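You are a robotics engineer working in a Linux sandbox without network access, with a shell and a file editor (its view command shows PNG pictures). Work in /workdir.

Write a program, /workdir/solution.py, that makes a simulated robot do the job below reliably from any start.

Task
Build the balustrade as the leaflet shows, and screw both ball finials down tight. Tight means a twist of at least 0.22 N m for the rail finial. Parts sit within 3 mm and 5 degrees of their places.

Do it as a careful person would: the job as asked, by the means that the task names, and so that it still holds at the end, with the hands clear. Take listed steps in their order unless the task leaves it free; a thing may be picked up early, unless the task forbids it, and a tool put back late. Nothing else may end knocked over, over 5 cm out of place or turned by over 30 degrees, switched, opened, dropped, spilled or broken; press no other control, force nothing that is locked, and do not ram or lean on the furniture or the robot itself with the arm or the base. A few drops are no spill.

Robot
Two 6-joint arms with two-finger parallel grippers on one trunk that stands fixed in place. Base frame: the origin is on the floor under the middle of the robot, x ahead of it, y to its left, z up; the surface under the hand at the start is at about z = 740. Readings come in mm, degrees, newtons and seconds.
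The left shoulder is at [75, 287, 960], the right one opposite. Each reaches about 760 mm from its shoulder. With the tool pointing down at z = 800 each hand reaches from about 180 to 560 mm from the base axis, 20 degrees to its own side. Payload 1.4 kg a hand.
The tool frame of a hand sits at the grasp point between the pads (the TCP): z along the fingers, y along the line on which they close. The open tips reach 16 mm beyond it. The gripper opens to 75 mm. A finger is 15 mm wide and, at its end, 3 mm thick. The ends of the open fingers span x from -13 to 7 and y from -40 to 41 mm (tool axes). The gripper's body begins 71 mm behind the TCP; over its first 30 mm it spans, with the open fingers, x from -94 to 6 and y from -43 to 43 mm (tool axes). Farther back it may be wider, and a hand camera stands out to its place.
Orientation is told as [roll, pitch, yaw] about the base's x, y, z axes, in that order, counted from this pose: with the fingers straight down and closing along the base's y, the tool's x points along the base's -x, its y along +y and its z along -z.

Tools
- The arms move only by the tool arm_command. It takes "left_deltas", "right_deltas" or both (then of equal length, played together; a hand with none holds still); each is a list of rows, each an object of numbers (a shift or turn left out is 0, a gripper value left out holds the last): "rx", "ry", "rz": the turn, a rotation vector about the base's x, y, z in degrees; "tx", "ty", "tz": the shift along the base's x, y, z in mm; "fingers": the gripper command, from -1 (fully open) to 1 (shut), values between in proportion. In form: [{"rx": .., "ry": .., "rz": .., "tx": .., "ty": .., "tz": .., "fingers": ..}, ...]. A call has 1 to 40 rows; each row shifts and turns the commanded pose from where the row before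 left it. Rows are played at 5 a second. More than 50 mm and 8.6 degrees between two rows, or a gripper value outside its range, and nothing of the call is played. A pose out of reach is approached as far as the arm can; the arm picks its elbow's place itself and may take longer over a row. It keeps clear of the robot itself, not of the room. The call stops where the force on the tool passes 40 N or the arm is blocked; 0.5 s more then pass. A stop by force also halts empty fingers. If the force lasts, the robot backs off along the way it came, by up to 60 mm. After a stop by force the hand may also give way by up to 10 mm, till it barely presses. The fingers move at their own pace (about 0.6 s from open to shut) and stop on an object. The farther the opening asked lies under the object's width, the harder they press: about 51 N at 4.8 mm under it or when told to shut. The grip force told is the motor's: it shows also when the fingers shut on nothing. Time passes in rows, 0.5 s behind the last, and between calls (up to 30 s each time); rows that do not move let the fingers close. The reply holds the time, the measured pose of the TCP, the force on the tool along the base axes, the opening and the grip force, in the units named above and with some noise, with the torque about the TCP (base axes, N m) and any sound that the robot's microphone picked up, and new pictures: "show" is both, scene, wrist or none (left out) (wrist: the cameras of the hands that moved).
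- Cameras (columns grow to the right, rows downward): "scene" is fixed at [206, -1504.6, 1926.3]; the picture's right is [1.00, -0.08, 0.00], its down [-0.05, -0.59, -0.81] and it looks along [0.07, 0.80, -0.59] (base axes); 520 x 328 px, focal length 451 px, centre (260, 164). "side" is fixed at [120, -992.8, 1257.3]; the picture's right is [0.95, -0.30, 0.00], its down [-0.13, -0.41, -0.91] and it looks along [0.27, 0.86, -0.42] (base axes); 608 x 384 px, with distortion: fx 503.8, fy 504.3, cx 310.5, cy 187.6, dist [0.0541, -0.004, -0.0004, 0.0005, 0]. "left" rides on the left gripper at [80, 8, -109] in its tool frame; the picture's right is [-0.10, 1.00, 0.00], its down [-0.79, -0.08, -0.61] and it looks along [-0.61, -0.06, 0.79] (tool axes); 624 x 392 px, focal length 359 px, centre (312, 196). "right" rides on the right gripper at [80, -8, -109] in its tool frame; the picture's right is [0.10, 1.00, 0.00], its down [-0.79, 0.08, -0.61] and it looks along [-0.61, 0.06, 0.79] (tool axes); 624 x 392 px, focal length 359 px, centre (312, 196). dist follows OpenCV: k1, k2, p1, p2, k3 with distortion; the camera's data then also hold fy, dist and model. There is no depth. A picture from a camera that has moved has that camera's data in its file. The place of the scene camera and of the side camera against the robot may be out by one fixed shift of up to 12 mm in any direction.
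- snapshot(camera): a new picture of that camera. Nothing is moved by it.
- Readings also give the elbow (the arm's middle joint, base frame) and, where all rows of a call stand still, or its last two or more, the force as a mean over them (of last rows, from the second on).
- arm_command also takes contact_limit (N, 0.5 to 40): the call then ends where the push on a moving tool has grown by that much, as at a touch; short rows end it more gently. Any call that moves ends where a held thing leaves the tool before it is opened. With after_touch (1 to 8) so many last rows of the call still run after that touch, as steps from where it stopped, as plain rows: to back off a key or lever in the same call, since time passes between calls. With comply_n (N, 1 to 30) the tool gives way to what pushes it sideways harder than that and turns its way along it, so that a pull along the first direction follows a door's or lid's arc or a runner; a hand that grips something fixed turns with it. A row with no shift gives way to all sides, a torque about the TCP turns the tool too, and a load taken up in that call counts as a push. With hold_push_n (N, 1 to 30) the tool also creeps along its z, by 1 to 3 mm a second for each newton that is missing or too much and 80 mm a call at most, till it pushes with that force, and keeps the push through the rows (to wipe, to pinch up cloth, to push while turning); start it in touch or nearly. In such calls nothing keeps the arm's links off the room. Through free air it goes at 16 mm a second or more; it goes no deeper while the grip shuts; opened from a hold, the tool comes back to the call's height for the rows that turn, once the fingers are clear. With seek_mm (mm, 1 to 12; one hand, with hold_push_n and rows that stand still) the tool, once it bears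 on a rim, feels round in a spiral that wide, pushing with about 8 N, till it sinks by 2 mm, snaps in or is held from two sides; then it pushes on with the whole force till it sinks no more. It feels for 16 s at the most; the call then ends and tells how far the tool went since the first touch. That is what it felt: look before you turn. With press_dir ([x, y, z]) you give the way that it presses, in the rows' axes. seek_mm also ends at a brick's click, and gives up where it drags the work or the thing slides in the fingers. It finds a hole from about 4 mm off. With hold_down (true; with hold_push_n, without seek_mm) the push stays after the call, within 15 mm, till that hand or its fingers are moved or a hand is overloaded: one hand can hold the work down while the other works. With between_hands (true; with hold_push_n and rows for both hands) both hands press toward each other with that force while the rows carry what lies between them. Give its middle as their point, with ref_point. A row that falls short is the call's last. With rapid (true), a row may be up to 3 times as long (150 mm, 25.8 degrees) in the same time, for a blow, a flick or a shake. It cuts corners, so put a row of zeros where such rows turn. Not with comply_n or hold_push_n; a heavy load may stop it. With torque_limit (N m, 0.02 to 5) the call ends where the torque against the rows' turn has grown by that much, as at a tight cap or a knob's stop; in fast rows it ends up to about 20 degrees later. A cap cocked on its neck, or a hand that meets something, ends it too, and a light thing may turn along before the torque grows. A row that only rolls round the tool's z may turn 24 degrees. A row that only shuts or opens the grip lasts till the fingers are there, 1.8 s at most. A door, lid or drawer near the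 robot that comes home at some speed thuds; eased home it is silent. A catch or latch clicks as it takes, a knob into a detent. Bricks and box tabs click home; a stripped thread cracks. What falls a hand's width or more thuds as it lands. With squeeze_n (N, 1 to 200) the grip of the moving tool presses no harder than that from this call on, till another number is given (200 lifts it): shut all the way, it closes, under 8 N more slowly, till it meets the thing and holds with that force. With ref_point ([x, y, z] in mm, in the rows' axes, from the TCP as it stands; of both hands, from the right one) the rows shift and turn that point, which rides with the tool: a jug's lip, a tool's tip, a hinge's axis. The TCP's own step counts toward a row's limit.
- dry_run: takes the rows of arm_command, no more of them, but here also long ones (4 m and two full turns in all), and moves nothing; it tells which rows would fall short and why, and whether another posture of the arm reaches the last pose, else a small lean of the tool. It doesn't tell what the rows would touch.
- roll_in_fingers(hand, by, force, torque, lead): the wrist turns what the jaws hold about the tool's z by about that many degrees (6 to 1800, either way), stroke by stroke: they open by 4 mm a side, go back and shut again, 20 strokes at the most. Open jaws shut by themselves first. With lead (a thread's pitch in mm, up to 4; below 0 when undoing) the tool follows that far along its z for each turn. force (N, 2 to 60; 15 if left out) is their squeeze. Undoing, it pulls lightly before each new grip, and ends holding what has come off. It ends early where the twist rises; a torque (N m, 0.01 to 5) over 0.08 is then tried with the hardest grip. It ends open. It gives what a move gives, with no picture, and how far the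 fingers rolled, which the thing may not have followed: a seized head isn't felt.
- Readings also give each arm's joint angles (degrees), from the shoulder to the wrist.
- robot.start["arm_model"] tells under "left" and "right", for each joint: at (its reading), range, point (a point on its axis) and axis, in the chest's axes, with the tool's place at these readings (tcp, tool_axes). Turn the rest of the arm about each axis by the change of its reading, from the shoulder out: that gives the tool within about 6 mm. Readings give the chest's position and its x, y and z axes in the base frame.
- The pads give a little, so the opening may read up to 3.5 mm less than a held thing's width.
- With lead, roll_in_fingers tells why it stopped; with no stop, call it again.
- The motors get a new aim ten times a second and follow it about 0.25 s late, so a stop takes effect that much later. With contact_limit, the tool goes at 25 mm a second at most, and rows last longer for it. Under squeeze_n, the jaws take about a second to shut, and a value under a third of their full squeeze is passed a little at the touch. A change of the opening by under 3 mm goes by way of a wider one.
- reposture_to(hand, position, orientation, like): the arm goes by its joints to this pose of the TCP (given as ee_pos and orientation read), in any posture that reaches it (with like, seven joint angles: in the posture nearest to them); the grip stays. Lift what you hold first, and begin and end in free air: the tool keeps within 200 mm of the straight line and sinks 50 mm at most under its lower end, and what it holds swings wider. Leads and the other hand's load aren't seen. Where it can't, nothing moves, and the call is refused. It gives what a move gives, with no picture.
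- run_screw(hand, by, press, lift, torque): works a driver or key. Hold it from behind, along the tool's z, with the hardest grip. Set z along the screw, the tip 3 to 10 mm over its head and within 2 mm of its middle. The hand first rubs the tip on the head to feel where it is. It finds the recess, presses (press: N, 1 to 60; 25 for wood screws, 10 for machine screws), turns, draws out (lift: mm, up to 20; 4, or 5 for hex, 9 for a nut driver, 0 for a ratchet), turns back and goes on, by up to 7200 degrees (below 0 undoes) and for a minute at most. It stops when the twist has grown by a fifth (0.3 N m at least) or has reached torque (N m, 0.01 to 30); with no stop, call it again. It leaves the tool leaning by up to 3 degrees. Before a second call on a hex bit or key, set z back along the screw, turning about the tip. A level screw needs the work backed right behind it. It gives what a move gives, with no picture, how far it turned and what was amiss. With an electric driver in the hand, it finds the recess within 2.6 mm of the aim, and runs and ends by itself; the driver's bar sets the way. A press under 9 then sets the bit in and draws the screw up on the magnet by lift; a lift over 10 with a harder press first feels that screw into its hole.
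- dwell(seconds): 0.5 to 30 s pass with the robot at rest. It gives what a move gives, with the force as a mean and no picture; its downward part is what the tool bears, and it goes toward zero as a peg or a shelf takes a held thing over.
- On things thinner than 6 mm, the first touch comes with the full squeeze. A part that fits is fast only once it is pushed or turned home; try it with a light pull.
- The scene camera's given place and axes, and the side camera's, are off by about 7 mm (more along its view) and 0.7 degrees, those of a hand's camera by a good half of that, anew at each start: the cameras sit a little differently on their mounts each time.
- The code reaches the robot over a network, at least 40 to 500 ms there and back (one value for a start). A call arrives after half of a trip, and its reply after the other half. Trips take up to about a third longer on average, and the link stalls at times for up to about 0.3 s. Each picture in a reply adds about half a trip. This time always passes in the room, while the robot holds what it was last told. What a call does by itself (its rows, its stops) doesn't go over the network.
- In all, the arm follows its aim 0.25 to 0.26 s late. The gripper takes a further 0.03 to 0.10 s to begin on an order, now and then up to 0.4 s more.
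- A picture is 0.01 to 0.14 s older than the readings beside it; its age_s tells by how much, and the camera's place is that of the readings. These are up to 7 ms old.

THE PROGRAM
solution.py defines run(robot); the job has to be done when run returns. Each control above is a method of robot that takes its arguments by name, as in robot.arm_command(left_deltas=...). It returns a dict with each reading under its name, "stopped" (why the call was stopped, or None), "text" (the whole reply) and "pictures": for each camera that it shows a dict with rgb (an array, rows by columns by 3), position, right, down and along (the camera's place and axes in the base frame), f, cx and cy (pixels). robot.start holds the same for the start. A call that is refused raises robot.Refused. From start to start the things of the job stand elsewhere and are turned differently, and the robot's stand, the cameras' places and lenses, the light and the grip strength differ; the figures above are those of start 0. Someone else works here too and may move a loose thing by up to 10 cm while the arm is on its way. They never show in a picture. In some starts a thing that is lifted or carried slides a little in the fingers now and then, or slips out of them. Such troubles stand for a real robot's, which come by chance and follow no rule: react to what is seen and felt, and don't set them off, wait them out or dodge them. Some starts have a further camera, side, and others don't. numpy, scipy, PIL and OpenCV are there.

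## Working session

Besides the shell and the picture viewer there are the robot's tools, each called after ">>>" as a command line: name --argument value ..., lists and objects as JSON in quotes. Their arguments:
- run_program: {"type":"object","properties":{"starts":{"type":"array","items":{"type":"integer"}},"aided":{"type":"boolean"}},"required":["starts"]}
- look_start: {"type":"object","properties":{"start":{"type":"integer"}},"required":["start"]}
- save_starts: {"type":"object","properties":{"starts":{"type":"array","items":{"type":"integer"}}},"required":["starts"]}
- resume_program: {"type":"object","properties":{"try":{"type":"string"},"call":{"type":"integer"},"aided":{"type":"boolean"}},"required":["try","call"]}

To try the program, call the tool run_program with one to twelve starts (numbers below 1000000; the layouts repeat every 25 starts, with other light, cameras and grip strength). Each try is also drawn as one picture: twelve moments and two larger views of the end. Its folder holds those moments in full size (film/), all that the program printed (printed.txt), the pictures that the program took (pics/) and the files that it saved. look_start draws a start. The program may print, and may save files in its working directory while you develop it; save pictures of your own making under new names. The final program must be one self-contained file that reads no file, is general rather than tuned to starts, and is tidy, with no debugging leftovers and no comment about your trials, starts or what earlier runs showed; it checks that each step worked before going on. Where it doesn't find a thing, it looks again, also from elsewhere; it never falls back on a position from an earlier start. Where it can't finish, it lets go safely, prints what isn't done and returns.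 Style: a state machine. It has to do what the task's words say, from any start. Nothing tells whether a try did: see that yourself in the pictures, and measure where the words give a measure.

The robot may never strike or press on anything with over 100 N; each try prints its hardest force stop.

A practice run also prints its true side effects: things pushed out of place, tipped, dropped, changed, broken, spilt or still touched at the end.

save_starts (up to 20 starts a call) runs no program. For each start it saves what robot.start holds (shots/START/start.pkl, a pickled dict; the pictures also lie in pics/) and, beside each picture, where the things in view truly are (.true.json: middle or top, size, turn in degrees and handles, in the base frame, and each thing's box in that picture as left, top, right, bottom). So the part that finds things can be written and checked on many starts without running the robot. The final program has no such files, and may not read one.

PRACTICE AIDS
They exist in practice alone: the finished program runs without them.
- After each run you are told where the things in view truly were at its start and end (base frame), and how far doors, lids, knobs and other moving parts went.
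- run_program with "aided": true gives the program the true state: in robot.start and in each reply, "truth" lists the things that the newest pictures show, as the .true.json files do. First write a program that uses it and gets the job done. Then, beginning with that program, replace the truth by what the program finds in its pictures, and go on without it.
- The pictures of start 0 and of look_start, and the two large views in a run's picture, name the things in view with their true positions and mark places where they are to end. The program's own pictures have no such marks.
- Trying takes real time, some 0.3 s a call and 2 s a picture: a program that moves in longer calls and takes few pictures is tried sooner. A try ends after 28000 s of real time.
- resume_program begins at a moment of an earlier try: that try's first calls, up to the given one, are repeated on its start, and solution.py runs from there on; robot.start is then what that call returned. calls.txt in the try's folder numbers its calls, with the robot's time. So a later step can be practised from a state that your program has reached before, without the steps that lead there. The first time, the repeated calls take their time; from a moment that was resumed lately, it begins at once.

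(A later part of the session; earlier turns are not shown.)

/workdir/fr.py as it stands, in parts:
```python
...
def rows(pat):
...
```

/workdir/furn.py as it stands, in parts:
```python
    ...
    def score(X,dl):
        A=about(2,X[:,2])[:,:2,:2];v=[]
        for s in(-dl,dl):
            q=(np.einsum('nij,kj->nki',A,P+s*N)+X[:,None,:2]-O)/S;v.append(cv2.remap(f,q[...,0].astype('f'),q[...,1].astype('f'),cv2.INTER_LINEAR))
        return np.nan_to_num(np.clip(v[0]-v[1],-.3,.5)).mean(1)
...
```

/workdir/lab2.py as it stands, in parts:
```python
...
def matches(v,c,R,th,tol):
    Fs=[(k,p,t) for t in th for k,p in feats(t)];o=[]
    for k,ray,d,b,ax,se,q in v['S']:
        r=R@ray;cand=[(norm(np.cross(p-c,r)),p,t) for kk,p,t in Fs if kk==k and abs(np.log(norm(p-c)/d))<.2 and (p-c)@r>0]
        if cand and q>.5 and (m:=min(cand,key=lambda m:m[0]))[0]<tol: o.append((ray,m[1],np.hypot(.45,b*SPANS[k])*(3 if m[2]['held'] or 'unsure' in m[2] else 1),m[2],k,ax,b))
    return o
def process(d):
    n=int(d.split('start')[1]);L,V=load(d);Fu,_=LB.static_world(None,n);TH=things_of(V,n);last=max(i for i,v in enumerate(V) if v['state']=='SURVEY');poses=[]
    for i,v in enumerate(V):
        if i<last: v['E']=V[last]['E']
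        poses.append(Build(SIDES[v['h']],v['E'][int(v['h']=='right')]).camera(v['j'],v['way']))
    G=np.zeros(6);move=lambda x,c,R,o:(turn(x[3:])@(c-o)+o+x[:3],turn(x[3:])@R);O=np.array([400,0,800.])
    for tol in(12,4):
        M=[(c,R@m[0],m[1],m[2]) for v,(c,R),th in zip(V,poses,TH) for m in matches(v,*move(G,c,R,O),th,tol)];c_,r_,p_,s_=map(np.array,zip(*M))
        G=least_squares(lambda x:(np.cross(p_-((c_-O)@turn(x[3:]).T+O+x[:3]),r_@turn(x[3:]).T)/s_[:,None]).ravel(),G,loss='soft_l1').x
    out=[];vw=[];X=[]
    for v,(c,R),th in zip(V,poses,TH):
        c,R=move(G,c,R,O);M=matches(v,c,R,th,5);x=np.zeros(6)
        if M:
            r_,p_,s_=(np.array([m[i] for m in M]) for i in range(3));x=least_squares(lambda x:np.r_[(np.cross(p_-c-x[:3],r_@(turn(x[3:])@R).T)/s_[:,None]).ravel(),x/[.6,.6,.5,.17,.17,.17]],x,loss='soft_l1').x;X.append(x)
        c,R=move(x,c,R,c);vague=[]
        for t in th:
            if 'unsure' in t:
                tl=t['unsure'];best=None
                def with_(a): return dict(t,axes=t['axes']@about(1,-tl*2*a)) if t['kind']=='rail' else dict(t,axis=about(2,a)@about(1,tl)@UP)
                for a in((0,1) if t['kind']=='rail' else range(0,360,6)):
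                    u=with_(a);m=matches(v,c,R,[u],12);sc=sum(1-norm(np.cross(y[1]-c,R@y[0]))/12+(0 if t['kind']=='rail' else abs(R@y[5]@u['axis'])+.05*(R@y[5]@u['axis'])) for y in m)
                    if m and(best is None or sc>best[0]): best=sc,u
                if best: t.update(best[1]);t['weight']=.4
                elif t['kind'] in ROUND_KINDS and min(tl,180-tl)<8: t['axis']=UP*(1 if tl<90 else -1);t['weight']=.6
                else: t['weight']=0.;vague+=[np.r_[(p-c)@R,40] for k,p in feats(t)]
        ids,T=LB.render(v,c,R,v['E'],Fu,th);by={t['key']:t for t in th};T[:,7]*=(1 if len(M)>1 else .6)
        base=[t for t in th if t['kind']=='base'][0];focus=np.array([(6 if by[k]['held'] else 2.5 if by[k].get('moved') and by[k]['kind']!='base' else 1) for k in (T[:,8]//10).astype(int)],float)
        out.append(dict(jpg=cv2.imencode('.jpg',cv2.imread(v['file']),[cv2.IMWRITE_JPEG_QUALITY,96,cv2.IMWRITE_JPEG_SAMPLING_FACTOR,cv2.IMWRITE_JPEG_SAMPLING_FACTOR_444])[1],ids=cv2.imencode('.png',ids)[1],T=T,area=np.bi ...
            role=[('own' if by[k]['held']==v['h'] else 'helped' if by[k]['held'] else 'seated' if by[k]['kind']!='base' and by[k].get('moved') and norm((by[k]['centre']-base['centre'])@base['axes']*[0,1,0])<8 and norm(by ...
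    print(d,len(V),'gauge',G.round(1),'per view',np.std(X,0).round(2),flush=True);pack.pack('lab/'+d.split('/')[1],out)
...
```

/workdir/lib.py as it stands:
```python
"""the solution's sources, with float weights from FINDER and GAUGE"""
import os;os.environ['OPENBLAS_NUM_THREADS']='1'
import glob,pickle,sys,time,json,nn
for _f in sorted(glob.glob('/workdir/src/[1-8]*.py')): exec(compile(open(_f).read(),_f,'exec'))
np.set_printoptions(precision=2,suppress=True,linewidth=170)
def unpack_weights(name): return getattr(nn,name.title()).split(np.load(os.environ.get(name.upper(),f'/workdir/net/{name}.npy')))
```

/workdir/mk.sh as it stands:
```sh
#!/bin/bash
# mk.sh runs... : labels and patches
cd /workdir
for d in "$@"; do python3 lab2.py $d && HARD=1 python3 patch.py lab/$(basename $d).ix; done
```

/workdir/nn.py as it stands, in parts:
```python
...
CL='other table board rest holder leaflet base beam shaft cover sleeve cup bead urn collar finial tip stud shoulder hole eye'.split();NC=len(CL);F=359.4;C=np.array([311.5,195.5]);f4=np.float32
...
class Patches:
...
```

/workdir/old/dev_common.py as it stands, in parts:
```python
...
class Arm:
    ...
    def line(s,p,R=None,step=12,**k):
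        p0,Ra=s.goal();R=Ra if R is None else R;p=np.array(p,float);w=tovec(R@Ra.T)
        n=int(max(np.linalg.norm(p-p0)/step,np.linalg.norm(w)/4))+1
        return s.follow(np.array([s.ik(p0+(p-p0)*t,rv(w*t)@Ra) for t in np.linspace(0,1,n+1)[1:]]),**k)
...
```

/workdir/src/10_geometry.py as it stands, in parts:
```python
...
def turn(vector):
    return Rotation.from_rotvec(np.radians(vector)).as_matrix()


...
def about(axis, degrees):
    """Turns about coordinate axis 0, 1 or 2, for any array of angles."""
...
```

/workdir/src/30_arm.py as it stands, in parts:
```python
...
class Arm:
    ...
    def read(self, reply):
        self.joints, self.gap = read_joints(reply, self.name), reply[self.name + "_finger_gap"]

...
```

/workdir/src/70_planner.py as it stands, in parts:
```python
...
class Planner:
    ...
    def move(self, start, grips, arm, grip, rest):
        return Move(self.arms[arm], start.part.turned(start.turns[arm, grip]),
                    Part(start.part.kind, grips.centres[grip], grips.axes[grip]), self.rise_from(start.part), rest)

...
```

>>> run_program --starts '[223,213,218,216,209,221,201,222,217,230,248,202]' --aided true

```text
start 223: the program ran to its end; ended at 767 s after 298 calls; force stops 0; side effects: none; picture: runs/023_start223/film.png
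truly, at the start (base frame, mm): balustrade base middle [458.0, 0.0, 844.0], turned -89.0 degrees; post foot cover middle [391.0, 464.0, 749.0], turned -16.0 degrees; post foot cover middle [255.0, 446.0, 757.0], turned -170.0 degrees; plain baluster middle [472.0, 365.0, 837.0], turned -92.0 degrees; plain baluster middle [470.0, 305.0, 837.0], turned -92.0 degrees; plain baluster middle [468.0, 245.0, 837.0], turned -92.0 degrees; baluster sleeve middle [316.0, 116.0, 763.0], turned 85.0 degrees; baluster cup middle [376.0, 286.0, 770.0], turned 103.0 degrees; baluster sleeve middle [337.0, 220.0, 778.0], turned -9.0 degrees; baluster bead middle [366.0, -204.0, 771.0], turned 39.0 degrees; baluster bead middle [400.0, -483.0, 756.0], turned 56.0 degrees; slim urn middle [577.0, -321.0, 771.0], turned -75.0 degrees; top rail middle [253.0, 13.0, 771.0], turned -92.0 degrees; finial collar middle [240.0, -225.0, 761.0], turned -90.0 degrees; finial collar middle [348.0, -40.0, 746.0], turned -81.0 degrees; rail finial middle [247.0, -448.0, 763.0], turned -126.0 degrees
truly, at the end (base frame, mm): balustrade base middle [458.0, 0.0, 844.0], turned -89.0 degrees; post foot cover middle [391.0, 464.0, 749.0], turned -16.0 degrees; post foot cover middle [320.0, -163.0, 756.0], turned -162.0 degrees; plain baluster middle [472.0, 365.0, 837.0], turned -92.0 degrees; plain baluster middle [470.0, 305.0, 837.0], turned -92.0 degrees; plain baluster middle [468.0, 245.0, 837.0], turned -92.0 degrees; baluster sleeve middle [316.0, 116.0, 763.0], turned 85.0 degrees; baluster cup middle [376.0, 286.0, 770.0], turned 103.0 degrees; baluster sleeve middle [337.0, 220.0, 778.0], turned -9.0 degrees; baluster bead middle [366.0, -204.0, 771.0], turned 39.0 degrees; baluster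 bead middle [400.0, -483.0, 756.0], turned 56.0 degrees; slim urn middle [279.0, -220.0, 777.0], turned -21.0 degrees; top rail middle [253.0, 13.0, 771.0], turned -92.0 degrees; finial collar middle [364.0, -278.0, 773.0], turned 27.0 degrees; finial collar middle [348.0, -40.0, 746.0], turned -81.0 degrees; rail finial middle [445.0, -229.0, 772.0], turned 24.0 degrees
filled 0 troubles 0 cpu 30

start 213: the program ran to its end; ended at 899 s after 314 calls; force stops 0; side effects: none; picture: runs/023_start213/film.png
truly, at the start (base frame, mm): balustrade base middle [450.0, -40.0, 844.0], turned -90.0 degrees; post foot cover middle [366.0, 382.0, 764.0], turned -166.0 degrees; post foot cover middle [210.0, 387.0, 761.0], turned 75.0 degrees; plain baluster middle [451.0, 337.0, 837.0], turned -87.0 degrees; plain baluster middle [454.0, 277.0, 837.0], turned -87.0 degrees; plain baluster middle [457.0, 217.0, 837.0], turned -87.0 degrees; baluster sleeve middle [495.0, 179.0, 778.0], turned 13.0 degrees; baluster cup middle [542.0, 252.0, 755.0], turned 25.0 degrees; baluster sleeve middle [331.0, 210.0, 778.0], turned -134.0 degrees; baluster bead middle [287.0, -505.0, 756.0], turned -13.0 degrees; baluster bead middle [214.0, -170.0, 756.0], turned 50.0 degrees; slim urn middle [533.0, -316.0, 762.0], turned 75.0 degrees; top rail middle [273.0, -11.0, 761.0], turned -122.0 degrees; finial collar middle [240.0, -275.0, 761.0], turned -90.0 degrees; finial collar middle [240.0, -345.0, 761.0], turned -90.0 degrees; rail finial middle [446.0, -237.0, 778.0], turned 69.0 degrees
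truly, at the end (base frame, mm): balustrade base middle [450.0, -40.0, 844.0], turned -90.0 degrees; post foot cover middle [366.0, 382.0, 764.0], turned -166.0 degrees; post foot cover middle [395.0, 186.0, 764.0], turned 85.0 degrees; plain baluster middle [451.0, 337.0, 837.0], turned -87.0 degrees; plain baluster middle [454.0, 277.0, 837.0], turned -87.0 degrees; plain baluster middle [457.0, 217.0, 837.0], turned -87.0 degrees; baluster sleeve middle [495.0, 179.0, 778.0], turned 13.0 degrees; baluster cup middle [542.0, 252.0, 755.0], turned 25.0 degrees; baluster sleeve middle [331.0, 210.0, 778.0], turned -134.0 degrees; baluster bead middle [287.0, -505.0, 756.0], turned -13.0 degrees; baluster bead middle [214.0, -170.0, 756.0], turned 50.0 degrees; slim urn middle [309.0, -97.0, 761.0], turned 168.0 degrees; top rail middle [273.0, -11.0, 761.0], turned -122.0 degrees; finial collar middle [240.0, -275.0, 761.0], turned -90.0 degrees; finial collar middle [240.0, -345.0, 761.0], turned -90.0 degrees; rail finial middle [463.0, -278.0, 772.0], turned -87.0 degrees
filled 0 troubles 0 cpu 30

start 218: the program ran to its end; ended at 784 s after 305 calls; force stops 0; side effects: none; picture: runs/023_start218/film.png
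truly, at the start (base frame, mm): balustrade base middle [504.0, 26.0, 844.0], turned 172.0 degrees; post foot cover middle [526.0, 339.0, 749.0], turned 125.0 degrees; post foot cover middle [235.0, 377.0, 764.0], turned 65.0 degrees; plain baluster middle [460.0, 375.0, 837.0], turned -90.0 degrees; plain baluster middle [460.0, 315.0, 837.0], turned -90.0 degrees; plain baluster middle [460.0, 255.0, 837.0], turned -90.0 degrees; baluster sleeve middle [458.0, 450.0, 763.0], turned 120.0 degrees; baluster cup middle [305.0, 265.0, 770.0], turned -144.0 degrees; baluster sleeve middle [411.0, 357.0, 778.0], turned -94.0 degrees; baluster bead middle [455.0, -394.0, 771.0], turned 49.0 degrees; baluster bead middle [324.0, -366.0, 771.0], turned 20.0 degrees; slim urn middle [535.0, -245.0, 761.0], turned -114.0 degrees; top rail middle [285.0, 5.0, 771.0], turned -96.0 degrees; finial collar middle [240.0, -225.0, 761.0], turned -90.0 degrees; finial collar middle [219.0, -443.0, 746.0], turned 80.0 degrees; rail finial middle [393.0, -201.0, 778.0], turned -171.0 degrees
truly, at the end (base frame, mm): balustrade base middle [504.0, 26.0, 844.0], turned 172.0 degrees; post foot cover middle [526.0, 339.0, 749.0], turned 125.0 degrees; post foot cover middle [535.0, -39.0, 749.0], turned 117.0 degrees; plain baluster middle [460.0, 375.0, 837.0], turned -90.0 degrees; plain baluster middle [460.0, 315.0, 837.0], turned -90.0 degrees; plain baluster middle [460.0, 255.0, 837.0], turned -90.0 degrees; baluster sleeve middle [458.0, 450.0, 763.0], turned 120.0 degrees; baluster cup middle [305.0, 265.0, 770.0], turned -144.0 degrees; baluster sleeve middle [411.0, 357.0, 778.0], turned -94.0 degrees; baluster bead middle [455.0, -394.0, 771.0], turned 49.0 degrees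; baluster bead middle [324.0, -366.0, 771.0], turned 20.0 degrees; slim urn middle [376.0, -217.0, 777.0], turned 64.0 degrees; top rail middle [285.0, 5.0, 771.0], turned -96.0 degrees; finial collar middle [249.0, -277.0, 761.0], turned -92.0 degrees; finial collar middle [219.0, -443.0, 746.0], turned 80.0 degrees; rail finial middle [374.0, 238.0, 772.0], turned -152.0 degrees
filled 0 troubles 0 cpu 30

start 216: the program ran to its end; ended at 937 s after 341 calls; force stops 0; side effects: none; picture: runs/023_start216/film.png
truly, at the start (base frame, mm): balustrade base middle [600.0, -27.0, 844.0], turned 27.0 degrees; post foot cover middle [642.0, 292.0, 749.0], turned -133.0 degrees; post foot cover middle [388.0, 421.0, 749.0], turned 43.0 degrees; plain baluster middle [560.0, 325.0, 837.0], turned -90.0 degrees; plain baluster middle [560.0, 265.0, 837.0], turned -90.0 degrees; plain baluster middle [560.0, 205.0, 837.0], turned -90.0 degrees; baluster sleeve middle [358.0, 229.0, 778.0], turned 60.0 degrees; baluster cup middle [293.0, 399.0, 755.0], turned 35.0 degrees; baluster sleeve middle [459.0, 419.0, 763.0], turned -65.0 degrees; baluster bead middle [562.0, -280.0, 771.0], turned -96.0 degrees; baluster bead middle [490.0, -240.0, 771.0], turned 43.0 degrees; slim urn middle [339.0, -498.0, 771.0], turned -137.0 degrees; top rail middle [379.0, -33.0, 771.0], turned -94.0 degrees; finial collar middle [299.0, -193.0, 746.0], turned -116.0 degrees; finial collar middle [340.0, -345.0, 761.0], turned -90.0 degrees; rail finial middle [498.0, -568.0, 756.0], turned -156.0 degrees
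truly, at the end (base frame, mm): balustrade base middle [600.0, -27.0, 844.0], turned 27.0 degrees; post foot cover middle [642.0, 292.0, 749.0], turned -133.0 degrees; post foot cover middle [293.0, -68.0, 749.0], turned 151.0 degrees; plain baluster middle [560.0, 325.0, 837.0], turned -90.0 degrees; plain baluster middle [560.0, 265.0, 837.0], turned -90.0 degrees; plain baluster middle [560.0, 205.0, 837.0], turned -90.0 degrees; baluster sleeve middle [358.0, 229.0, 778.0], turned 60.0 degrees; baluster cup middle [293.0, 399.0, 755.0], turned 35.0 degrees; baluster sleeve middle [459.0, 419.0, 763.0], turned -65.0 degrees; baluster bead middle [562.0, -280.0, 771.0], turned -96.0 degrees; baluster bead middle [490.0, -240.0, 771.0], turned 43.0 degrees; slim urn middle [520.0, 95.0, 762.0], turned -140.0 degrees; top rail middle [379.0, -33.0, 771.0], turned -94.0 degrees; finial collar middle [282.0, 16.0, 758.0], turned 143.0 degrees; finial collar middle [340.0, -345.0, 761.0], turned -90.0 degrees; rail finial middle [498.0, -568.0, 756.0], turned -156.0 degrees
filled 0 troubles 0 cpu 32

start 209: the program ran to its end; ended at 1069 s after 356 calls; force stops 0; side effects: none; picture: runs/023_start209/film.png
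truly, at the start (base frame, mm): balustrade base middle [562.0, -104.0, 844.0], turned 2.0 degrees; post foot cover middle [407.0, 365.0, 749.0], turned 174.0 degrees; post foot cover middle [212.0, 68.0, 749.0], turned 177.0 degrees; plain baluster middle [460.0, 275.0, 837.0], turned -90.0 degrees; plain baluster middle [460.0, 215.0, 837.0], turned -90.0 degrees; plain baluster middle [460.0, 155.0, 837.0], turned -90.0 degrees; baluster sleeve middle [527.0, 347.0, 763.0], turned 91.0 degrees; baluster cup middle [516.0, 154.0, 763.0], turned -142.0 degrees; baluster sleeve middle [193.0, 359.0, 763.0], turned 54.0 degrees; baluster bead middle [284.0, -530.0, 756.0], turned -167.0 degrees; baluster bead middle [307.0, -384.0, 771.0], turned 0.0 degrees; slim urn middle [446.0, -344.0, 786.0], turned -111.0 degrees; top rail middle [277.0, -119.0, 761.0], turned -60.0 degrees; finial collar middle [240.0, -325.0, 761.0], turned -90.0 degrees; finial collar middle [240.0, -395.0, 761.0], turned -90.0 degrees; rail finial middle [508.0, -181.0, 757.0], turned 13.0 degrees
truly, at the end (base frame, mm): balustrade base middle [562.0, -104.0, 844.0], turned 2.0 degrees; post foot cover middle [407.0, 365.0, 749.0], turned 174.0 degrees; post foot cover middle [212.0, 68.0, 749.0], turned 177.0 degrees; plain baluster middle [460.0, 275.0, 837.0], turned -90.0 degrees; plain baluster middle [460.0, 215.0, 837.0], turned -90.0 degrees; plain baluster middle [460.0, 155.0, 837.0], turned -90.0 degrees; baluster sleeve middle [527.0, 347.0, 763.0], turned 91.0 degrees; baluster cup middle [342.0, -80.0, 758.0], turned 112.0 degrees; baluster sleeve middle [193.0, 359.0, 763.0], turned 54.0 degrees; baluster bead middle [284.0, -530.0, 756.0], turned -167.0 degrees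; baluster bead middle [307.0, -384.0, 771.0], turned 0.0 degrees; slim urn middle [404.0, 45.0, 762.0], turned 80.0 degrees; top rail middle [277.0, -119.0, 761.0], turned -59.0 degrees; finial collar middle [240.0, -325.0, 761.0], turned -90.0 degrees; finial collar middle [240.0, -395.0, 761.0], turned -90.0 degrees; rail finial middle [508.0, -181.0, 757.0], turned 13.0 degrees
filled 0 troubles 0 cpu 39

start 221: the program ran to its end; ended at 941 s after 345 calls; force stops 0; side effects: none; picture: runs/023_start221/film.png
truly, at the start (base frame, mm): balustrade base middle [702.0, 96.0, 844.0], turned 168.0 degrees; post foot cover middle [507.0, 317.0, 764.0], turned 74.0 degrees; post foot cover middle [627.0, 449.0, 749.0], turned -130.0 degrees; plain baluster middle [560.0, 475.0, 837.0], turned -90.0 degrees; plain baluster middle [560.0, 415.0, 837.0], turned -90.0 degrees; plain baluster middle [560.0, 355.0, 837.0], turned -90.0 degrees; baluster sleeve middle [258.0, 426.0, 751.0], turned 89.0 degrees; baluster cup middle [468.0, 581.0, 755.0], turned 156.0 degrees; baluster sleeve middle [406.0, 363.0, 778.0], turned -142.0 degrees; baluster bead middle [594.0, -257.0, 756.0], turned 119.0 degrees; baluster bead middle [279.0, -99.0, 771.0], turned -45.0 degrees; slim urn middle [317.0, -305.0, 786.0], turned 52.0 degrees; top rail middle [360.0, 114.0, 771.0], turned -90.0 degrees; finial collar middle [296.0, 137.0, 746.0], turned -156.0 degrees; finial collar middle [416.0, -366.0, 746.0], turned 13.0 degrees; rail finial middle [434.0, 31.0, 763.0], turned 125.0 degrees
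truly, at the end (base frame, mm): balustrade base middle [702.0, 96.0, 844.0], turned 168.0 degrees; post foot cover middle [449.0, -103.0, 764.0], turned -139.0 degrees; post foot cover middle [627.0, 449.0, 749.0], turned -130.0 degrees; plain baluster middle [560.0, 475.0, 837.0], turned -90.0 degrees; plain baluster middle [560.0, 415.0, 837.0], turned -90.0 degrees; plain baluster middle [560.0, 355.0, 837.0], turned -90.0 degrees; baluster sleeve middle [258.0, 426.0, 751.0], turned 89.0 degrees; baluster cup middle [468.0, 581.0, 755.0], turned 156.0 degrees; baluster sleeve middle [406.0, 363.0, 778.0], turned -142.0 degrees; baluster bead middle [594.0, -257.0, 756.0], turned 119.0 degrees; baluster bead middle [279.0, -99.0, 771.0], turned -45.0 degrees; slim urn middle [268.0, 73.0, 762.0], turned -149.0 degrees; top rail middle [360.0, 114.0, 771.0], turned -90.0 degrees; finial collar middle [459.0, 160.0, 758.0], turned -81.0 degrees; finial collar middle [416.0, -366.0, 746.0], turned 13.0 degrees; rail finial middle [465.0, 81.0, 757.0], turned 8.0 degrees
filled 0 troubles 0 cpu 33

start 201: the program ran to its end; ended at 983 s after 391 calls; force stops 0; side effects: none; picture: runs/023_start201/film.png
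truly, at the start (base frame, mm): balustrade base middle [467.0, -37.0, 844.0], turned -89.0 degrees; post foot cover middle [275.0, 304.0, 764.0], turned -20.0 degrees; post foot cover middle [497.0, 197.0, 749.0], turned 14.0 degrees; plain baluster middle [440.0, 343.0, 837.0], turned -94.0 degrees; plain baluster middle [436.0, 283.0, 837.0], turned -94.0 degrees; plain baluster middle [432.0, 223.0, 837.0], turned -94.0 degrees; baluster sleeve middle [378.0, 175.0, 778.0], turned 1.0 degrees; baluster cup middle [372.0, 420.0, 762.0], turned 48.0 degrees; baluster sleeve middle [216.0, 114.0, 763.0], turned -1.0 degrees; baluster bead middle [448.0, -305.0, 771.0], turned -16.0 degrees; baluster bead middle [380.0, -504.0, 756.0], turned -44.0 degrees; slim urn middle [489.0, -407.0, 786.0], turned -147.0 degrees; top rail middle [260.0, -40.0, 771.0], turned -90.0 degrees; finial collar middle [240.0, -275.0, 761.0], turned -90.0 degrees; finial collar middle [343.0, -104.0, 746.0], turned -174.0 degrees; rail finial middle [339.0, -316.0, 778.0], turned 73.0 degrees
truly, at the end (base frame, mm): balustrade base middle [467.0, -37.0, 844.0], turned -89.0 degrees; post foot cover middle [282.0, 239.0, 764.0], turned -135.0 degrees; post foot cover middle [497.0, 197.0, 749.0], turned 14.0 degrees; plain baluster middle [440.0, 343.0, 837.0], turned -94.0 degrees; plain baluster middle [436.0, 283.0, 837.0], turned -94.0 degrees; plain baluster middle [432.0, 223.0, 837.0], turned -94.0 degrees; baluster sleeve middle [378.0, 175.0, 778.0], turned 1.0 degrees; baluster cup middle [336.0, -183.0, 755.0], turned 1.0 degrees; baluster sleeve middle [216.0, 114.0, 763.0], turned -1.0 degrees; baluster bead middle [392.0, -374.0, 771.0], turned -15.0 degrees; baluster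 bead middle [380.0, -504.0, 756.0], turned -44.0 degrees; slim urn middle [363.0, -292.0, 777.0], turned -112.0 degrees; top rail middle [260.0, -40.0, 771.0], turned -90.0 degrees; finial collar middle [305.0, -305.0, 772.0], turned -38.0 degrees; finial collar middle [343.0, -104.0, 746.0], turned -174.0 degrees; rail finial middle [439.0, -276.0, 772.0], turned -3.0 degrees
filled 0 troubles 0 cpu 37

start 222: the program ran to its end; ended at 1062 s after 424 calls; force stops 0; side effects: none; picture: runs/023_start222/film.png
truly, at the start (base frame, mm): balustrade base middle [464.0, 19.0, 844.0], turned -92.0 degrees; post foot cover middle [324.0, 418.0, 764.0], turned 11.0 degrees; post foot cover middle [239.0, 323.0, 764.0], turned -91.0 degrees; plain baluster middle [460.0, 375.0, 837.0], turned -90.0 degrees; plain baluster middle [460.0, 315.0, 837.0], turned -90.0 degrees; plain baluster middle [460.0, 255.0, 837.0], turned -90.0 degrees; baluster sleeve middle [253.0, 170.0, 751.0], turned -180.0 degrees; baluster cup middle [182.0, 232.0, 762.0], turned -80.0 degrees; baluster sleeve middle [185.0, 458.0, 763.0], turned 30.0 degrees; baluster bead middle [362.0, -437.0, 756.0], turned -82.0 degrees; baluster bead middle [431.0, -202.0, 771.0], turned 48.0 degrees; slim urn middle [258.0, -465.0, 771.0], turned 121.0 degrees; top rail middle [329.0, 31.0, 749.0], turned -94.0 degrees; finial collar middle [194.0, -60.0, 746.0], turned 167.0 degrees; finial collar middle [240.0, -295.0, 761.0], turned -90.0 degrees; rail finial middle [325.0, -355.0, 778.0], turned -97.0 degrees
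truly, at the end (base frame, mm): balustrade base middle [464.0, 19.0, 844.0], turned -92.0 degrees; post foot cover middle [324.0, 418.0, 764.0], turned 11.0 degrees; post foot cover middle [280.0, 258.0, 764.0], turned -124.0 degrees; plain baluster middle [460.0, 375.0, 837.0], turned -90.0 degrees; plain baluster middle [460.0, 315.0, 837.0], turned -90.0 degrees; plain baluster middle [460.0, 255.0, 837.0], turned -90.0 degrees; baluster sleeve middle [253.0, 170.0, 751.0], turned -180.0 degrees; baluster cup middle [444.0, -297.0, 770.0], turned -66.0 degrees; baluster sleeve middle [185.0, 458.0, 763.0], turned 30.0 degrees; baluster bead middle [362.0, -437.0, 756.0], turned -82.0 degrees; baluster bead middle [431.0, -202.0, 771.0], turned 48.0 degrees; slim urn middle [308.0, 348.0, 777.0], turned -158.0 degrees; top rail middle [329.0, 31.0, 749.0], turned -94.0 degrees; finial collar middle [194.0, -60.0, 746.0], turned 167.0 degrees; finial collar middle [378.0, 261.0, 773.0], turned -33.0 degrees; rail finial middle [325.0, -319.0, 772.0], turned 118.0 degrees
filled 0 troubles 0 cpu 37

start 217: the program ran to its end; ended at 998 s after 342 calls; force stops 0; side effects: none; picture: runs/023_start217/film.png
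truly, at the start (base frame, mm): balustrade base middle [469.0, -52.0, 844.0], turned -91.0 degrees; post foot cover middle [450.0, 422.0, 749.0], turned 14.0 degrees; post foot cover middle [531.0, 270.0, 749.0], turned 117.0 degrees; plain baluster middle [454.0, 320.0, 837.0], turned -87.0 degrees; plain baluster middle [457.0, 260.0, 837.0], turned -87.0 degrees; plain baluster middle [461.0, 200.0, 837.0], turned -87.0 degrees; baluster sleeve middle [272.0, 267.0, 778.0], turned -30.0 degrees; baluster cup middle [312.0, 351.0, 770.0], turned -146.0 degrees; baluster sleeve middle [334.0, 429.0, 763.0], turned -48.0 degrees; baluster bead middle [204.0, -494.0, 756.0], turned 13.0 degrees; baluster bead middle [435.0, -271.0, 771.0], turned -108.0 degrees; slim urn middle [278.0, -280.0, 786.0], turned 53.0 degrees; top rail middle [261.0, -61.0, 771.0], turned -88.0 degrees; finial collar middle [212.0, -289.0, 761.0], turned -90.0 degrees; finial collar middle [212.0, -359.0, 761.0], turned -90.0 degrees; rail finial middle [335.0, -137.0, 763.0], turned 19.0 degrees
truly, at the end (base frame, mm): balustrade base middle [469.0, -52.0, 844.0], turned -91.0 degrees; post foot cover middle [311.0, 174.0, 764.0], turned -56.0 degrees; post foot cover middle [531.0, 270.0, 749.0], turned 117.0 degrees; plain baluster middle [454.0, 320.0, 837.0], turned -87.0 degrees; plain baluster middle [457.0, 260.0, 837.0], turned -87.0 degrees; plain baluster middle [461.0, 200.0, 837.0], turned -87.0 degrees; baluster sleeve middle [272.0, 267.0, 778.0], turned -30.0 degrees; baluster cup middle [406.0, 177.0, 773.0], turned 149.0 degrees; baluster sleeve middle [334.0, 429.0, 763.0], turned -48.0 degrees; baluster bead middle [204.0, -494.0, 756.0], turned 13.0 degrees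; baluster bead middle [435.0, -271.0, 771.0], turned -108.0 degrees; slim urn middle [334.0, -25.0, 762.0], turned -39.0 degrees; top rail middle [261.0, -61.0, 771.0], turned -88.0 degrees; finial collar middle [360.0, 242.0, 773.0], turned 17.0 degrees; finial collar middle [217.0, -354.0, 761.0], turned -90.0 degrees; rail finial middle [373.0, -171.0, 757.0], turned -176.0 degrees
filled 0 troubles 0 cpu 35

start 230: the program ran to its end; ended at 1142 s after 429 calls; force stops 0; side effects: none; picture: runs/023_start230/film.png
truly, at the start (base frame, mm): balustrade base middle [512.0, -145.0, 844.0], turned -93.0 degrees; post foot cover middle [383.0, 156.0, 764.0], turned -19.0 degrees; post foot cover middle [315.0, 317.0, 749.0], turned 70.0 degrees; plain baluster middle [508.0, 213.0, 837.0], turned -92.0 degrees; plain baluster middle [505.0, 153.0, 837.0], turned -92.0 degrees; plain baluster middle [502.0, 93.0, 837.0], turned -92.0 degrees; baluster sleeve middle [258.0, -18.0, 763.0], turned 169.0 degrees; baluster cup middle [407.0, 307.0, 758.0], turned 178.0 degrees; baluster sleeve middle [503.0, 47.0, 778.0], turned -172.0 degrees; baluster bead middle [468.0, -344.0, 771.0], turned 172.0 degrees; baluster bead middle [375.0, -597.0, 756.0], turned -57.0 degrees; slim urn middle [443.0, -640.0, 771.0], turned -127.0 degrees; top rail middle [319.0, -147.0, 771.0], turned -92.0 degrees; finial collar middle [290.0, -375.0, 761.0], turned -90.0 degrees; finial collar middle [394.0, -265.0, 746.0], turned 176.0 degrees; rail finial middle [542.0, -524.0, 778.0], turned 37.0 degrees
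truly, at the end (base frame, mm): balustrade base middle [512.0, -145.0, 844.0], turned -93.0 degrees; post foot cover middle [453.0, 83.0, 764.0], turned -16.0 degrees; post foot cover middle [332.0, 66.0, 764.0], turned -145.0 degrees; plain baluster middle [508.0, 213.0, 837.0], turned -92.0 degrees; plain baluster middle [505.0, 153.0, 837.0], turned -92.0 degrees; plain baluster middle [502.0, 93.0, 837.0], turned -92.0 degrees; baluster sleeve middle [258.0, -18.0, 763.0], turned 169.0 degrees; baluster cup middle [379.0, 121.0, 770.0], turned 3.0 degrees; baluster sleeve middle [503.0, 47.0, 778.0], turned -172.0 degrees; baluster bead middle [468.0, -344.0, 771.0], turned 172.0 degrees; baluster bead middle [375.0, -597.0, 756.0], turned -57.0 degrees; slim urn middle [239.0, -108.0, 761.0], turned -175.0 degrees; top rail middle [319.0, -147.0, 771.0], turned -92.0 degrees; finial collar middle [435.0, 216.0, 773.0], turned -12.0 degrees; finial collar middle [394.0, -265.0, 746.0], turned 176.0 degrees; rail finial middle [276.0, 135.0, 772.0], turned 80.0 degrees
filled 0 troubles 0 cpu 38

start 248: the program ran to its end; ended at 865 s after 302 calls; force stops 0; side effects: none; picture: runs/023_start248/film.png
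truly, at the start (base frame, mm): balustrade base middle [458.0, 0.0, 844.0], turned -89.0 degrees; post foot cover middle [391.0, 464.0, 749.0], turned -16.0 degrees; post foot cover middle [255.0, 446.0, 757.0], turned -170.0 degrees; plain baluster middle [472.0, 365.0, 837.0], turned -92.0 degrees; plain baluster middle [470.0, 305.0, 837.0], turned -92.0 degrees; plain baluster middle [468.0, 245.0, 837.0], turned -92.0 degrees; baluster sleeve middle [316.0, 116.0, 763.0], turned 85.0 degrees; baluster cup middle [376.0, 286.0, 770.0], turned 103.0 degrees; baluster sleeve middle [337.0, 220.0, 778.0], turned -9.0 degrees; baluster bead middle [366.0, -204.0, 771.0], turned 39.0 degrees; baluster bead middle [400.0, -483.0, 756.0], turned 56.0 degrees; slim urn middle [577.0, -321.0, 771.0], turned -75.0 degrees; top rail middle [253.0, 13.0, 771.0], turned -92.0 degrees; finial collar middle [240.0, -225.0, 761.0], turned -90.0 degrees; finial collar middle [348.0, -40.0, 746.0], turned -81.0 degrees; rail finial middle [247.0, -448.0, 763.0], turned -126.0 degrees
truly, at the end (base frame, mm): balustrade base middle [458.0, 0.0, 844.0], turned -89.0 degrees; post foot cover middle [391.0, 464.0, 749.0], turned -16.0 degrees; post foot cover middle [348.0, 46.0, 749.0], turned -95.0 degrees; plain baluster middle [472.0, 365.0, 837.0], turned -92.0 degrees; plain baluster middle [470.0, 305.0, 837.0], turned -92.0 degrees; plain baluster middle [468.0, 245.0, 837.0], turned -92.0 degrees; baluster sleeve middle [316.0, 116.0, 763.0], turned 85.0 degrees; baluster cup middle [377.0, 286.0, 770.0], turned 103.0 degrees; baluster sleeve middle [337.0, 220.0, 778.0], turned -9.0 degrees; baluster bead middle [366.0, -204.0, 771.0], turned 39.0 degrees; baluster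 bead middle [400.0, -483.0, 756.0], turned 56.0 degrees; slim urn middle [463.0, -221.0, 777.0], turned -121.0 degrees; top rail middle [253.0, 12.0, 771.0], turned -92.0 degrees; finial collar middle [467.0, -297.0, 773.0], turned 9.0 degrees; finial collar middle [348.0, -40.0, 746.0], turned -81.0 degrees; rail finial middle [337.0, -111.0, 757.0], turned 96.0 degrees
filled 0 troubles 0 cpu 27

start 202: the program ran to its end; ended at 902 s after 326 calls; force stops 0; side effects: none; picture: runs/023_start202/film.png
truly, at the start (base frame, mm): balustrade base middle [514.0, -38.0, 844.0], turned -91.0 degrees; post foot cover middle [586.0, 258.0, 749.0], turned -110.0 degrees; post foot cover middle [386.0, 70.0, 749.0], turned -48.0 degrees; plain baluster middle [498.0, 355.0, 837.0], turned -88.0 degrees; plain baluster middle [500.0, 295.0, 837.0], turned -88.0 degrees; plain baluster middle [502.0, 235.0, 837.0], turned -88.0 degrees; baluster sleeve middle [578.0, 327.0, 763.0], turned 2.0 degrees; baluster cup middle [410.0, 273.0, 770.0], turned -93.0 degrees; baluster sleeve middle [315.0, 194.0, 778.0], turned 123.0 degrees; baluster bead middle [378.0, -191.0, 756.0], turned 163.0 degrees; baluster bead middle [578.0, -364.0, 756.0], turned -78.0 degrees; slim urn middle [371.0, -274.0, 786.0], turned 13.0 degrees; top rail middle [303.0, -28.0, 771.0], turned -89.0 degrees; finial collar middle [369.0, -50.0, 746.0], turned -81.0 degrees; finial collar middle [381.0, -134.0, 746.0], turned -89.0 degrees; rail finial middle [301.0, -364.0, 778.0], turned 162.0 degrees
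truly, at the end (base frame, mm): balustrade base middle [514.0, -38.0, 844.0], turned -91.0 degrees; post foot cover middle [586.0, 258.0, 749.0], turned -110.0 degrees; post foot cover middle [295.0, 282.0, 764.0], turned -29.0 degrees; plain baluster middle [498.0, 355.0, 837.0], turned -88.0 degrees; plain baluster middle [500.0, 295.0, 837.0], turned -88.0 degrees; plain baluster middle [502.0, 235.0, 837.0], turned -88.0 degrees; baluster sleeve middle [578.0, 327.0, 763.0], turned 2.0 degrees; baluster cup middle [410.0, 273.0, 770.0], turned -93.0 degrees; baluster bead middle [378.0, -191.0, 756.0], turned 163.0 degrees; baluster bead middle [578.0, -364.0, 756.0], turned -78.0 degrees; slim urn middle [296.0, -296.0, 777.0], turned 129.0 degrees; top rail middle [303.0, -29.0, 771.0], turned -89.0 degrees; finial collar middle [369.0, -50.0, 746.0], turned -81.0 degrees; finial collar middle [350.0, 357.0, 773.0], turned 20.0 degrees; rail finial middle [420.0, -81.0, 756.0], turned -59.0 degrees; rail finial middle [457.0, -298.0, 772.0], turned 58.0 degrees
filled 0 troubles 0 cpu 31
```

```bash
cd /workdir; for d in runs/023_start*; do echo "== $d $(ls $d/pics/*.png | wc -l)"; sed -e 's/ REST e \[[^]]*\] gap [0-9.]*//; s/\[[^]]*\]//; s/MISREAD /M:/g' $d/dev.txt | cut -d' ' -f2- | cut -c1-150; done
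```

```text
== runs/023_start201 140
urn R-50  t0 to 83 M:urn cover t106 rel  lies t83 M:cup collar t30
cup L75  t29 to 107 rel  lies t100
finial R-45  t0 to 79 rel  lies t0
M:cup bead t100 cover L55  t0 to 120 M:cover urn t47 M:cover finial t47 rel  lies t180 M:cup bead t100
urn L-70  t83 to 83 M:urn cover t124 rel  lies t83
cup R145  t100 to 180 rel  lies t180 M:urn finial t83
finial R-35  t0 to 79 M:finial urn t43 rel  lies t77
collar R-35  t0 to 90 M:collar cup t86 rel  lies t90 M:collar cup t90 M:bead collar t0
urn R95  t83 to 83 rel  lies t83 M:cup collar t180
== runs/023_start202 115
urn R-35  t0 to 83 M:urn cover t55 M:urn cover t86 rel  lies t83 M:cup bead t0
no way cup (107,)
finial R-45  t0 to 79 M:finial cover t102 rel  lies t78
cover L50  t0 to 110 rel  lies t180
urn L-120  t83 to 180 rel  lies t180
no way cup (180, 107)
finial R-35  t0 to 79 rel  lies t78 M:cover sleeve t0
collar L50  t0 to 90 rel  M:collar cup t90 lies t90 M:collar cup t90 M:collar cup t90 M:collar cup t90 M:collar cup t90
urn R140  t180 to 83 rel  lies t83
== runs/023_start209 127
urn R55  t0 to 83 rel  M:cup collar t32 lies t84
cup R75  t32 to 107 rel  lies t100 M:urn finial t84
finial R-40  t0 to 79 rel  lies t77
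no way cover (130, 120, 110, 100)
urn L-65  t84 to 83 rel  lies t83
cup L-105  t100 to 107 rel  lies t100
finial L65  t57 to 79 rel  lies t77
no way collar (90,)
urn L100  t83 to 83 rel  lies t76 M:bead cup t0
== runs/023_start213 116
urn R115  t83 to 83 rel  lies t83
no way cup (107,)
finial R-45  t0 REST M:collar cup t0 e [nan nan nan] gap 34.0 to 79 rel  lies t0
cover L80  t34 to 130 rel  lies t180 M:bead collar t180 M:cup collar t0 M:urn sleeve t83
urn R130  t83 to 180 M:urn sleeve t120 rel  lies t180
no way cup (180, 107)
finial R50  t0 to 79 rel  M:finial urn t77 lies t77 M:urn cover t180 M:urn sleeve t180
no way collar (90,)
urn R130  t180 to 83 M:urn cover t126 M:urn finial t126 rel  lies t76
== runs/023_start216 121
urn R-40  t0 to 83 M:urn cover t70 M:urn cover t85 rel  lies t83
no way cup (107,)
finial R-55  t74 to 79 rel  lies t78
cover L-35  t0 to 100 rel  lies t180
urn L-65  t83 to 83 M:urn sleeve t90 rel  lies t83
no way cup (180, 107)
finial L-65  t58 to 79 rel  lies t78
collar R-35  t0 to 90 rel  lies t90 M:collar cup t90 M:collar cup t90 M:collar cup t90
urn L-55  t83 to 83 M:urn sleeve t62 M:urn sleeve t99 rel  lies t83 M:cup collar t0
== runs/023_start217 117
urn R-40  t0 to 83 M:urn cover t55 M:urn sleeve t58 rel  lies t84
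no way cup (107,)
finial R55  t0 REST M:urn cover t84 e [ 1.1 -1.1  0.1] gap 33.8 to 79 rel  lies t78 M:urn finial t84
cover L-35  t0 to 100 rel  lies t180
urn R-80  t84 to 83 M:urn sleeve t128 M:urn finial t130 rel  M:urn finial t84 lies t84 M:cover finial t180 M:cover finial t180
cup L-45  t0 to 107 rel  lies t100 M:urn finial t84
finial L-50  t78 to 79 TROUBLE the left arm was held up: stopped in row 9 (left hand): the held thing left the tool; the commanded pose is now the mea
collar R-35  t0 to 90 M:collar cup t81 rel  M:collar cup t90 lies t90 M:collar cup t90 M:collar cup t90 M:cup bead t100 M:collar cup t90
urn L115  t84 to 83 M:collar cup t90 M:cover sleeve t0 M:urn sleeve t82 rel  lies t76 M:cup bead t100
== runs/023_start218 111
urn R110  t84 to 83 rel  lies t83 M:cup collar t0
no way cup (107,)
finial R55  t0 to 79 rel  lies t0
cover L-40  t0 REST M:cup bead t0 e [2.2 0.1 0.1] gap 48.1 to 110 rel  lies t180
urn R95  t83 to 83 rel  lies t83 M:cover finial t180
no way cup (180, 107)
finial L55  t0 to 79 rel  lies t77
collar R-35  t0 REST TROUBLE the collar is no longer where it was
urn R85  t83 to 83 rel  lies t76
== runs/023_start221 121
urn R-45  t0 to 83 rel  lies t83 M:bead collar t0
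no way cup (107,)
finial L-35  t0 to 79 M:finial urn t69 rel  lies t77
cover L-40  t0 to 110 rel  lies t180
M:finial urn t77 urn L115  t76 to 83 M:bead cup t0 rel  lies t83
no way cup (180, 107)
finial R100  t75 to 79 M:finial cover t77 rel  lies t77 M:urn finial t83
collar L-35  t0 to 90 M:collar cup t66 rel  lies t90
urn R105  t83 to 83 rel  lies t83
== runs/023_start222 151
M:cup collar t29 urn R45  t0 to 83 rel  lies t83
cup L-45  t28 REST M:cup bead t29 e [ 0.3 -0.7  0.1] gap 36.4 to 107 M:cup collar t80 rel  lies t100 M:cup bead t100
finial R50  t0 to 79 rel  lies t77
cover L-30  t0 to 100 rel  lies t180 M:bead collar t0
urn R-125  t83 REST M:cup bead t100 e [-1.2 -0.4  0.2] gap 43.6 to 180 M:cup bead t100 M:cover urn t180 M:cup bead t100 rel  lies t180
cup R-120  t100 to 180 M:cup collar t146 M:cup bead t159 rel  lies t180 M:cup collar t180
M:cup collar t180 finial R45  t0 to 79 rel  lies t77 M:cup collar t180
collar R-35  t0 to 90 rel  M:collar cup t90 lies t90
M:urn sleeve t180 urn L-125  t180 REST M:finial urn t77 e [-3.2  0.8 -0.5] gap 44.4 to 83 rel  lies t83 M:collar cup t90
== runs/023_start223 110
no way urn (83,)
no way cup (107,)
finial R-40  t0 to 79 rel  lies t0
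cover L-50  t20 to 120 rel  lies t154
urn R-155  t180 to 180 rel  lies t180
no way cup (180, 107)
finial R45  t0 to 79 rel  lies t77 M:finial urn t77 M:urn sleeve t180
collar R50  t0 to 90 M:collar bead t39 rel  M:collar cup t90 lies t90 M:collar cup t90 M:collar cup t90 M:collar cup t90
urn R-125  t180 to 83 rel  lies t83 M:collar cup t90 M:collar cup t90
== runs/023_start230 152
urn R-125  t180 to 83 rel  lies t83
cup L-120  t100 to 107 M:cup bead t158 rel  lies t100
finial R-45  t0 to 79 rel  M:cover finial t0 lies t0 M:cup collar t100
cover L-35  t0 to 100 M:cover finial t0 rel  lies t180
urn R135  t83 REST M:urn finial t83 e [ 0.9  1.8 -1.6] gap 43.9 to 180 M:cover finial t0 rel  M:cover finial t0 lies t180 M:cover finial t0
cup L-125  t100 to 180 rel  lies t180 M:cover finial t0 M:cover finial t0 M:cover finial t0
finial R-45  t0 to 79 M:finial urn t98 rel  lies t77 M:cover finial t0
collar R-35  t0 to 90 M:collar cup t100 rel  lies t90 M:collar cup t90 M:collar cup t90 M:collar cup t90
urn R135  t180 to 83 M:urn sleeve t104 M:finial urn t77 rel  lies t76
== runs/023_start248 110
M:urn cover t180 no way urn (83,)
no way cup (107,)
finial R-35  t0 to 79 rel  lies t0
cover L-50  t20 to 120 rel  lies t180
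urn R-155  t180 to 180 rel  lies t180
no way cup (180, 107)
finial R-45  t0 to 79 M:finial cover t72 rel  lies t77 M:collar cover t0 M:urn sleeve t180 M:urn sleeve t180 M:collar cup t0 M:collar cup t0
M:bead cup t0 collar R50  t0 REST M:collar finial t0 M:finial urn t77 e [ 0.2 -0.7 -0.2] gap 33.4 to 90 M:collar cup t39 rel  lies t90 M:collar cup t9
urn R135  t180 REST M:collar cup t90 e [ 0.9 -0.3 -0.2] gap 44.3 to 83 M:collar cup t90 rel  lies t83 M:collar cup t90
```

```bash
cd /workdir; python3 - <<'E'
s=open('lab2.py').read()
old=s[s.index("    out=[];vw=[];X=[]\n"):s.index("        for t in th:\n            if 'unsure' in t:")]
new='''    out=[];vw=[];X=[];final=[];AZ=np.arange(0,360,3.);score={};ident=lambda t:(t['key'],*t['centre'],t['unsure'])
    for v,(c,R),th in zip(V,poses,TH):
        c,R=move(G,c,R,O);M=matches(v,c,R,th,5);x=np.zeros(6)
        if M:
            r_,p_,s_=(np.array([m[i] for m in M]) for i in range(3));x=least_squares(lambda x:np.r_[(np.cross(p_-c-x[:3],r_@(turn(x[3:])@R).T)/s_[:,None]).ravel(),x/[.6,.6,.5,.17,.17,.17]],x,loss='soft_l1').x;X.append(x)
        c,R=move(x,c,R,c);final.append((c,R,M))
        for t in th:
            if 'unsure' in t and t['kind'] in ROUND_KINDS and not t['held']:
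                U=about(2,AZ)@about(1,t['unsure'])@UP
                for y in matches(v,c,R,[t],10):
                    d_=U@(R@y[5]);w=min(1,.04/y[6])**2;score[ident(t)]=score.get(ident(t),0)+w*(np.exp((abs(d_)-1)*8)+.3*y[7]*d_*(not SHAPES[t['kind']].reversible))
    for v,(c,R,M),th in zip(V,final,TH):
        vague=[]
        for t in th:
            if 'unsure' in t and ident(t) in score and not t['held'] and score[ident(t)].max()>1.2:
                t['axis']=about(2,AZ[score[ident(t)].argmax()])@about(1,t.pop('unsure'))@UP;t['weight']=.6
'''
s=s.replace(old,new).replace("m[2],k,ax,b))","m[2],k,ax,b,se))")
open('lab2.py','w').write(s)
E
(for d in runs/023_start2{01,02,09,13,16,17} runs/022_start205; do ./mk.sh $d; done > mk1.log 2>&1 &) ; for d in runs/023_start2{18,21,22,23,30,48}; do ./mk.sh $d; done > mk2.log 2>&1; sleep 20; cat mk1.log mk2.log
```

```text
runs/023_start201 136 gauge [-0.1 -0.3 -0.  -0.  -0.   0. ] per view [0.17 0.23 0.1  0.06 0.05 0.06]
runs/023_start202 111 gauge [-0.7 -0.2 -0.   0.   0.   0. ] per view [0.19 0.21 0.19 0.04 0.05 0.07]
runs/023_start209 123 gauge [-0.6 -0.  -0.1  0.  -0.   0.1] per view [0.2  0.26 0.1  0.06 0.04 0.07]
runs/023_start213 112 gauge [-0.8  0.5 -0.1 -0.   0.1  0.1] per view [0.2  0.24 0.13 0.05 0.06 0.07]
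runs/023_start216 117 gauge [ 0.1 -0.6 -0.2 -0.  -0.1 -0. ] per view [0.12 0.15 0.1  0.05 0.03 0.06]
runs/023_start217 113 gauge [-0.3  0.5 -0.1  0.  -0.1  0. ] per view [0.14 0.23 0.1  0.06 0.04 0.06]
runs/022_start205 136 gauge [ 0.1 -0.   0.   0.  -0.   0. ] per view [0.17 0.19 0.12 0.04 0.04 0.08]
runs/023_start218 107 gauge [-0.6  0.  -0.2  0.  -0.1  0. ] per view [0.15 0.3  0.14 0.05 0.04 0.06]
runs/023_start221 117 gauge [-0.2 -0.7 -0.2  0.  -0.   0. ] per view [0.17 0.32 0.12 0.04 0.05 0.08]
runs/023_start222 147 gauge [-0.1  0.2 -0.   0.  -0.   0.1] per view [0.23 0.27 0.13 0.04 0.07 0.09]
runs/023_start223 106 gauge [-0.4  0.7 -0.1  0.  -0.   0.1] per view [0.15 0.22 0.2  0.07 0.04 0.07]
runs/023_start230 148 gauge [-1.   0.   0.   0.   0.   0.1] per view [0.18 0.23 0.11 0.05 0.04 0.07]
runs/023_start248 106 gauge [-0.6  0.3 -0.1  0.  -0.   0.1] per view [0.13 0.2  0.2  0.06 0.05 0.07]
```

```bash
cd /workdir; cat > pv.py <<'E'
"""pv.py glob seed : odd patches with their labelled axes; and counts"""
from nn import *
names=sorted(f[:-3] for f in glob.glob(sys.argv[1]));D=Patches(names);r=np.random.default_rng(int(sys.argv[2]) if len(sys.argv)>2 else 0);rows=[]
edges=[-1,-.9,-.7,-.4,0,.4,.7,.9,1.01]
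for k in (9,11,13,14,15): I=np.flatnonzero((D.I['kind']==k)&(D.I['size']>22));print(CL[k],np.histogram(D.I['axis'][I,2],edges)[0])
for k in (9,11,13,13,13,14,15,15):
    a=D.I['axis'];J=np.flatnonzero((D.I['kind']==k)&(D.I['size']>25)&((abs(a[:,0])>.1)|(a[:,1]>0)|(a[:,2]>.1)));J=r.permutation(J)[:12];row=np.zeros((96,96*12,3),'B')
    for n,j in enumerate(J):
        p=D.read(j)[8:104,8:104].copy();v=D.I['axis'][j];cv2.line(p,(14,14),(int(14+13*v[0]),int(14+13*v[1])),(255,0,0) if v[2]<0 else (0,90,255),2);cv2.circle(p,(14,14),2,(0,255,0),-1);row[:,96*n:96*n+96]=p
    rows.append(row)
cv2.imwrite('v/t.png',np.vstack(rows)[...,::-1])
E
python3 pv.py 'lab/02[23]*.ix'
```

```text
cover [ 54  79 113  41  34  87  81  43]
cup [12 45 59 52 62 70 32 13]
urn [ 55  95  85 108 172 154 114  62]
collar [64 90 73 53 29 18 13  1]
finial [105 141 161 156  79  37  18   4]
```

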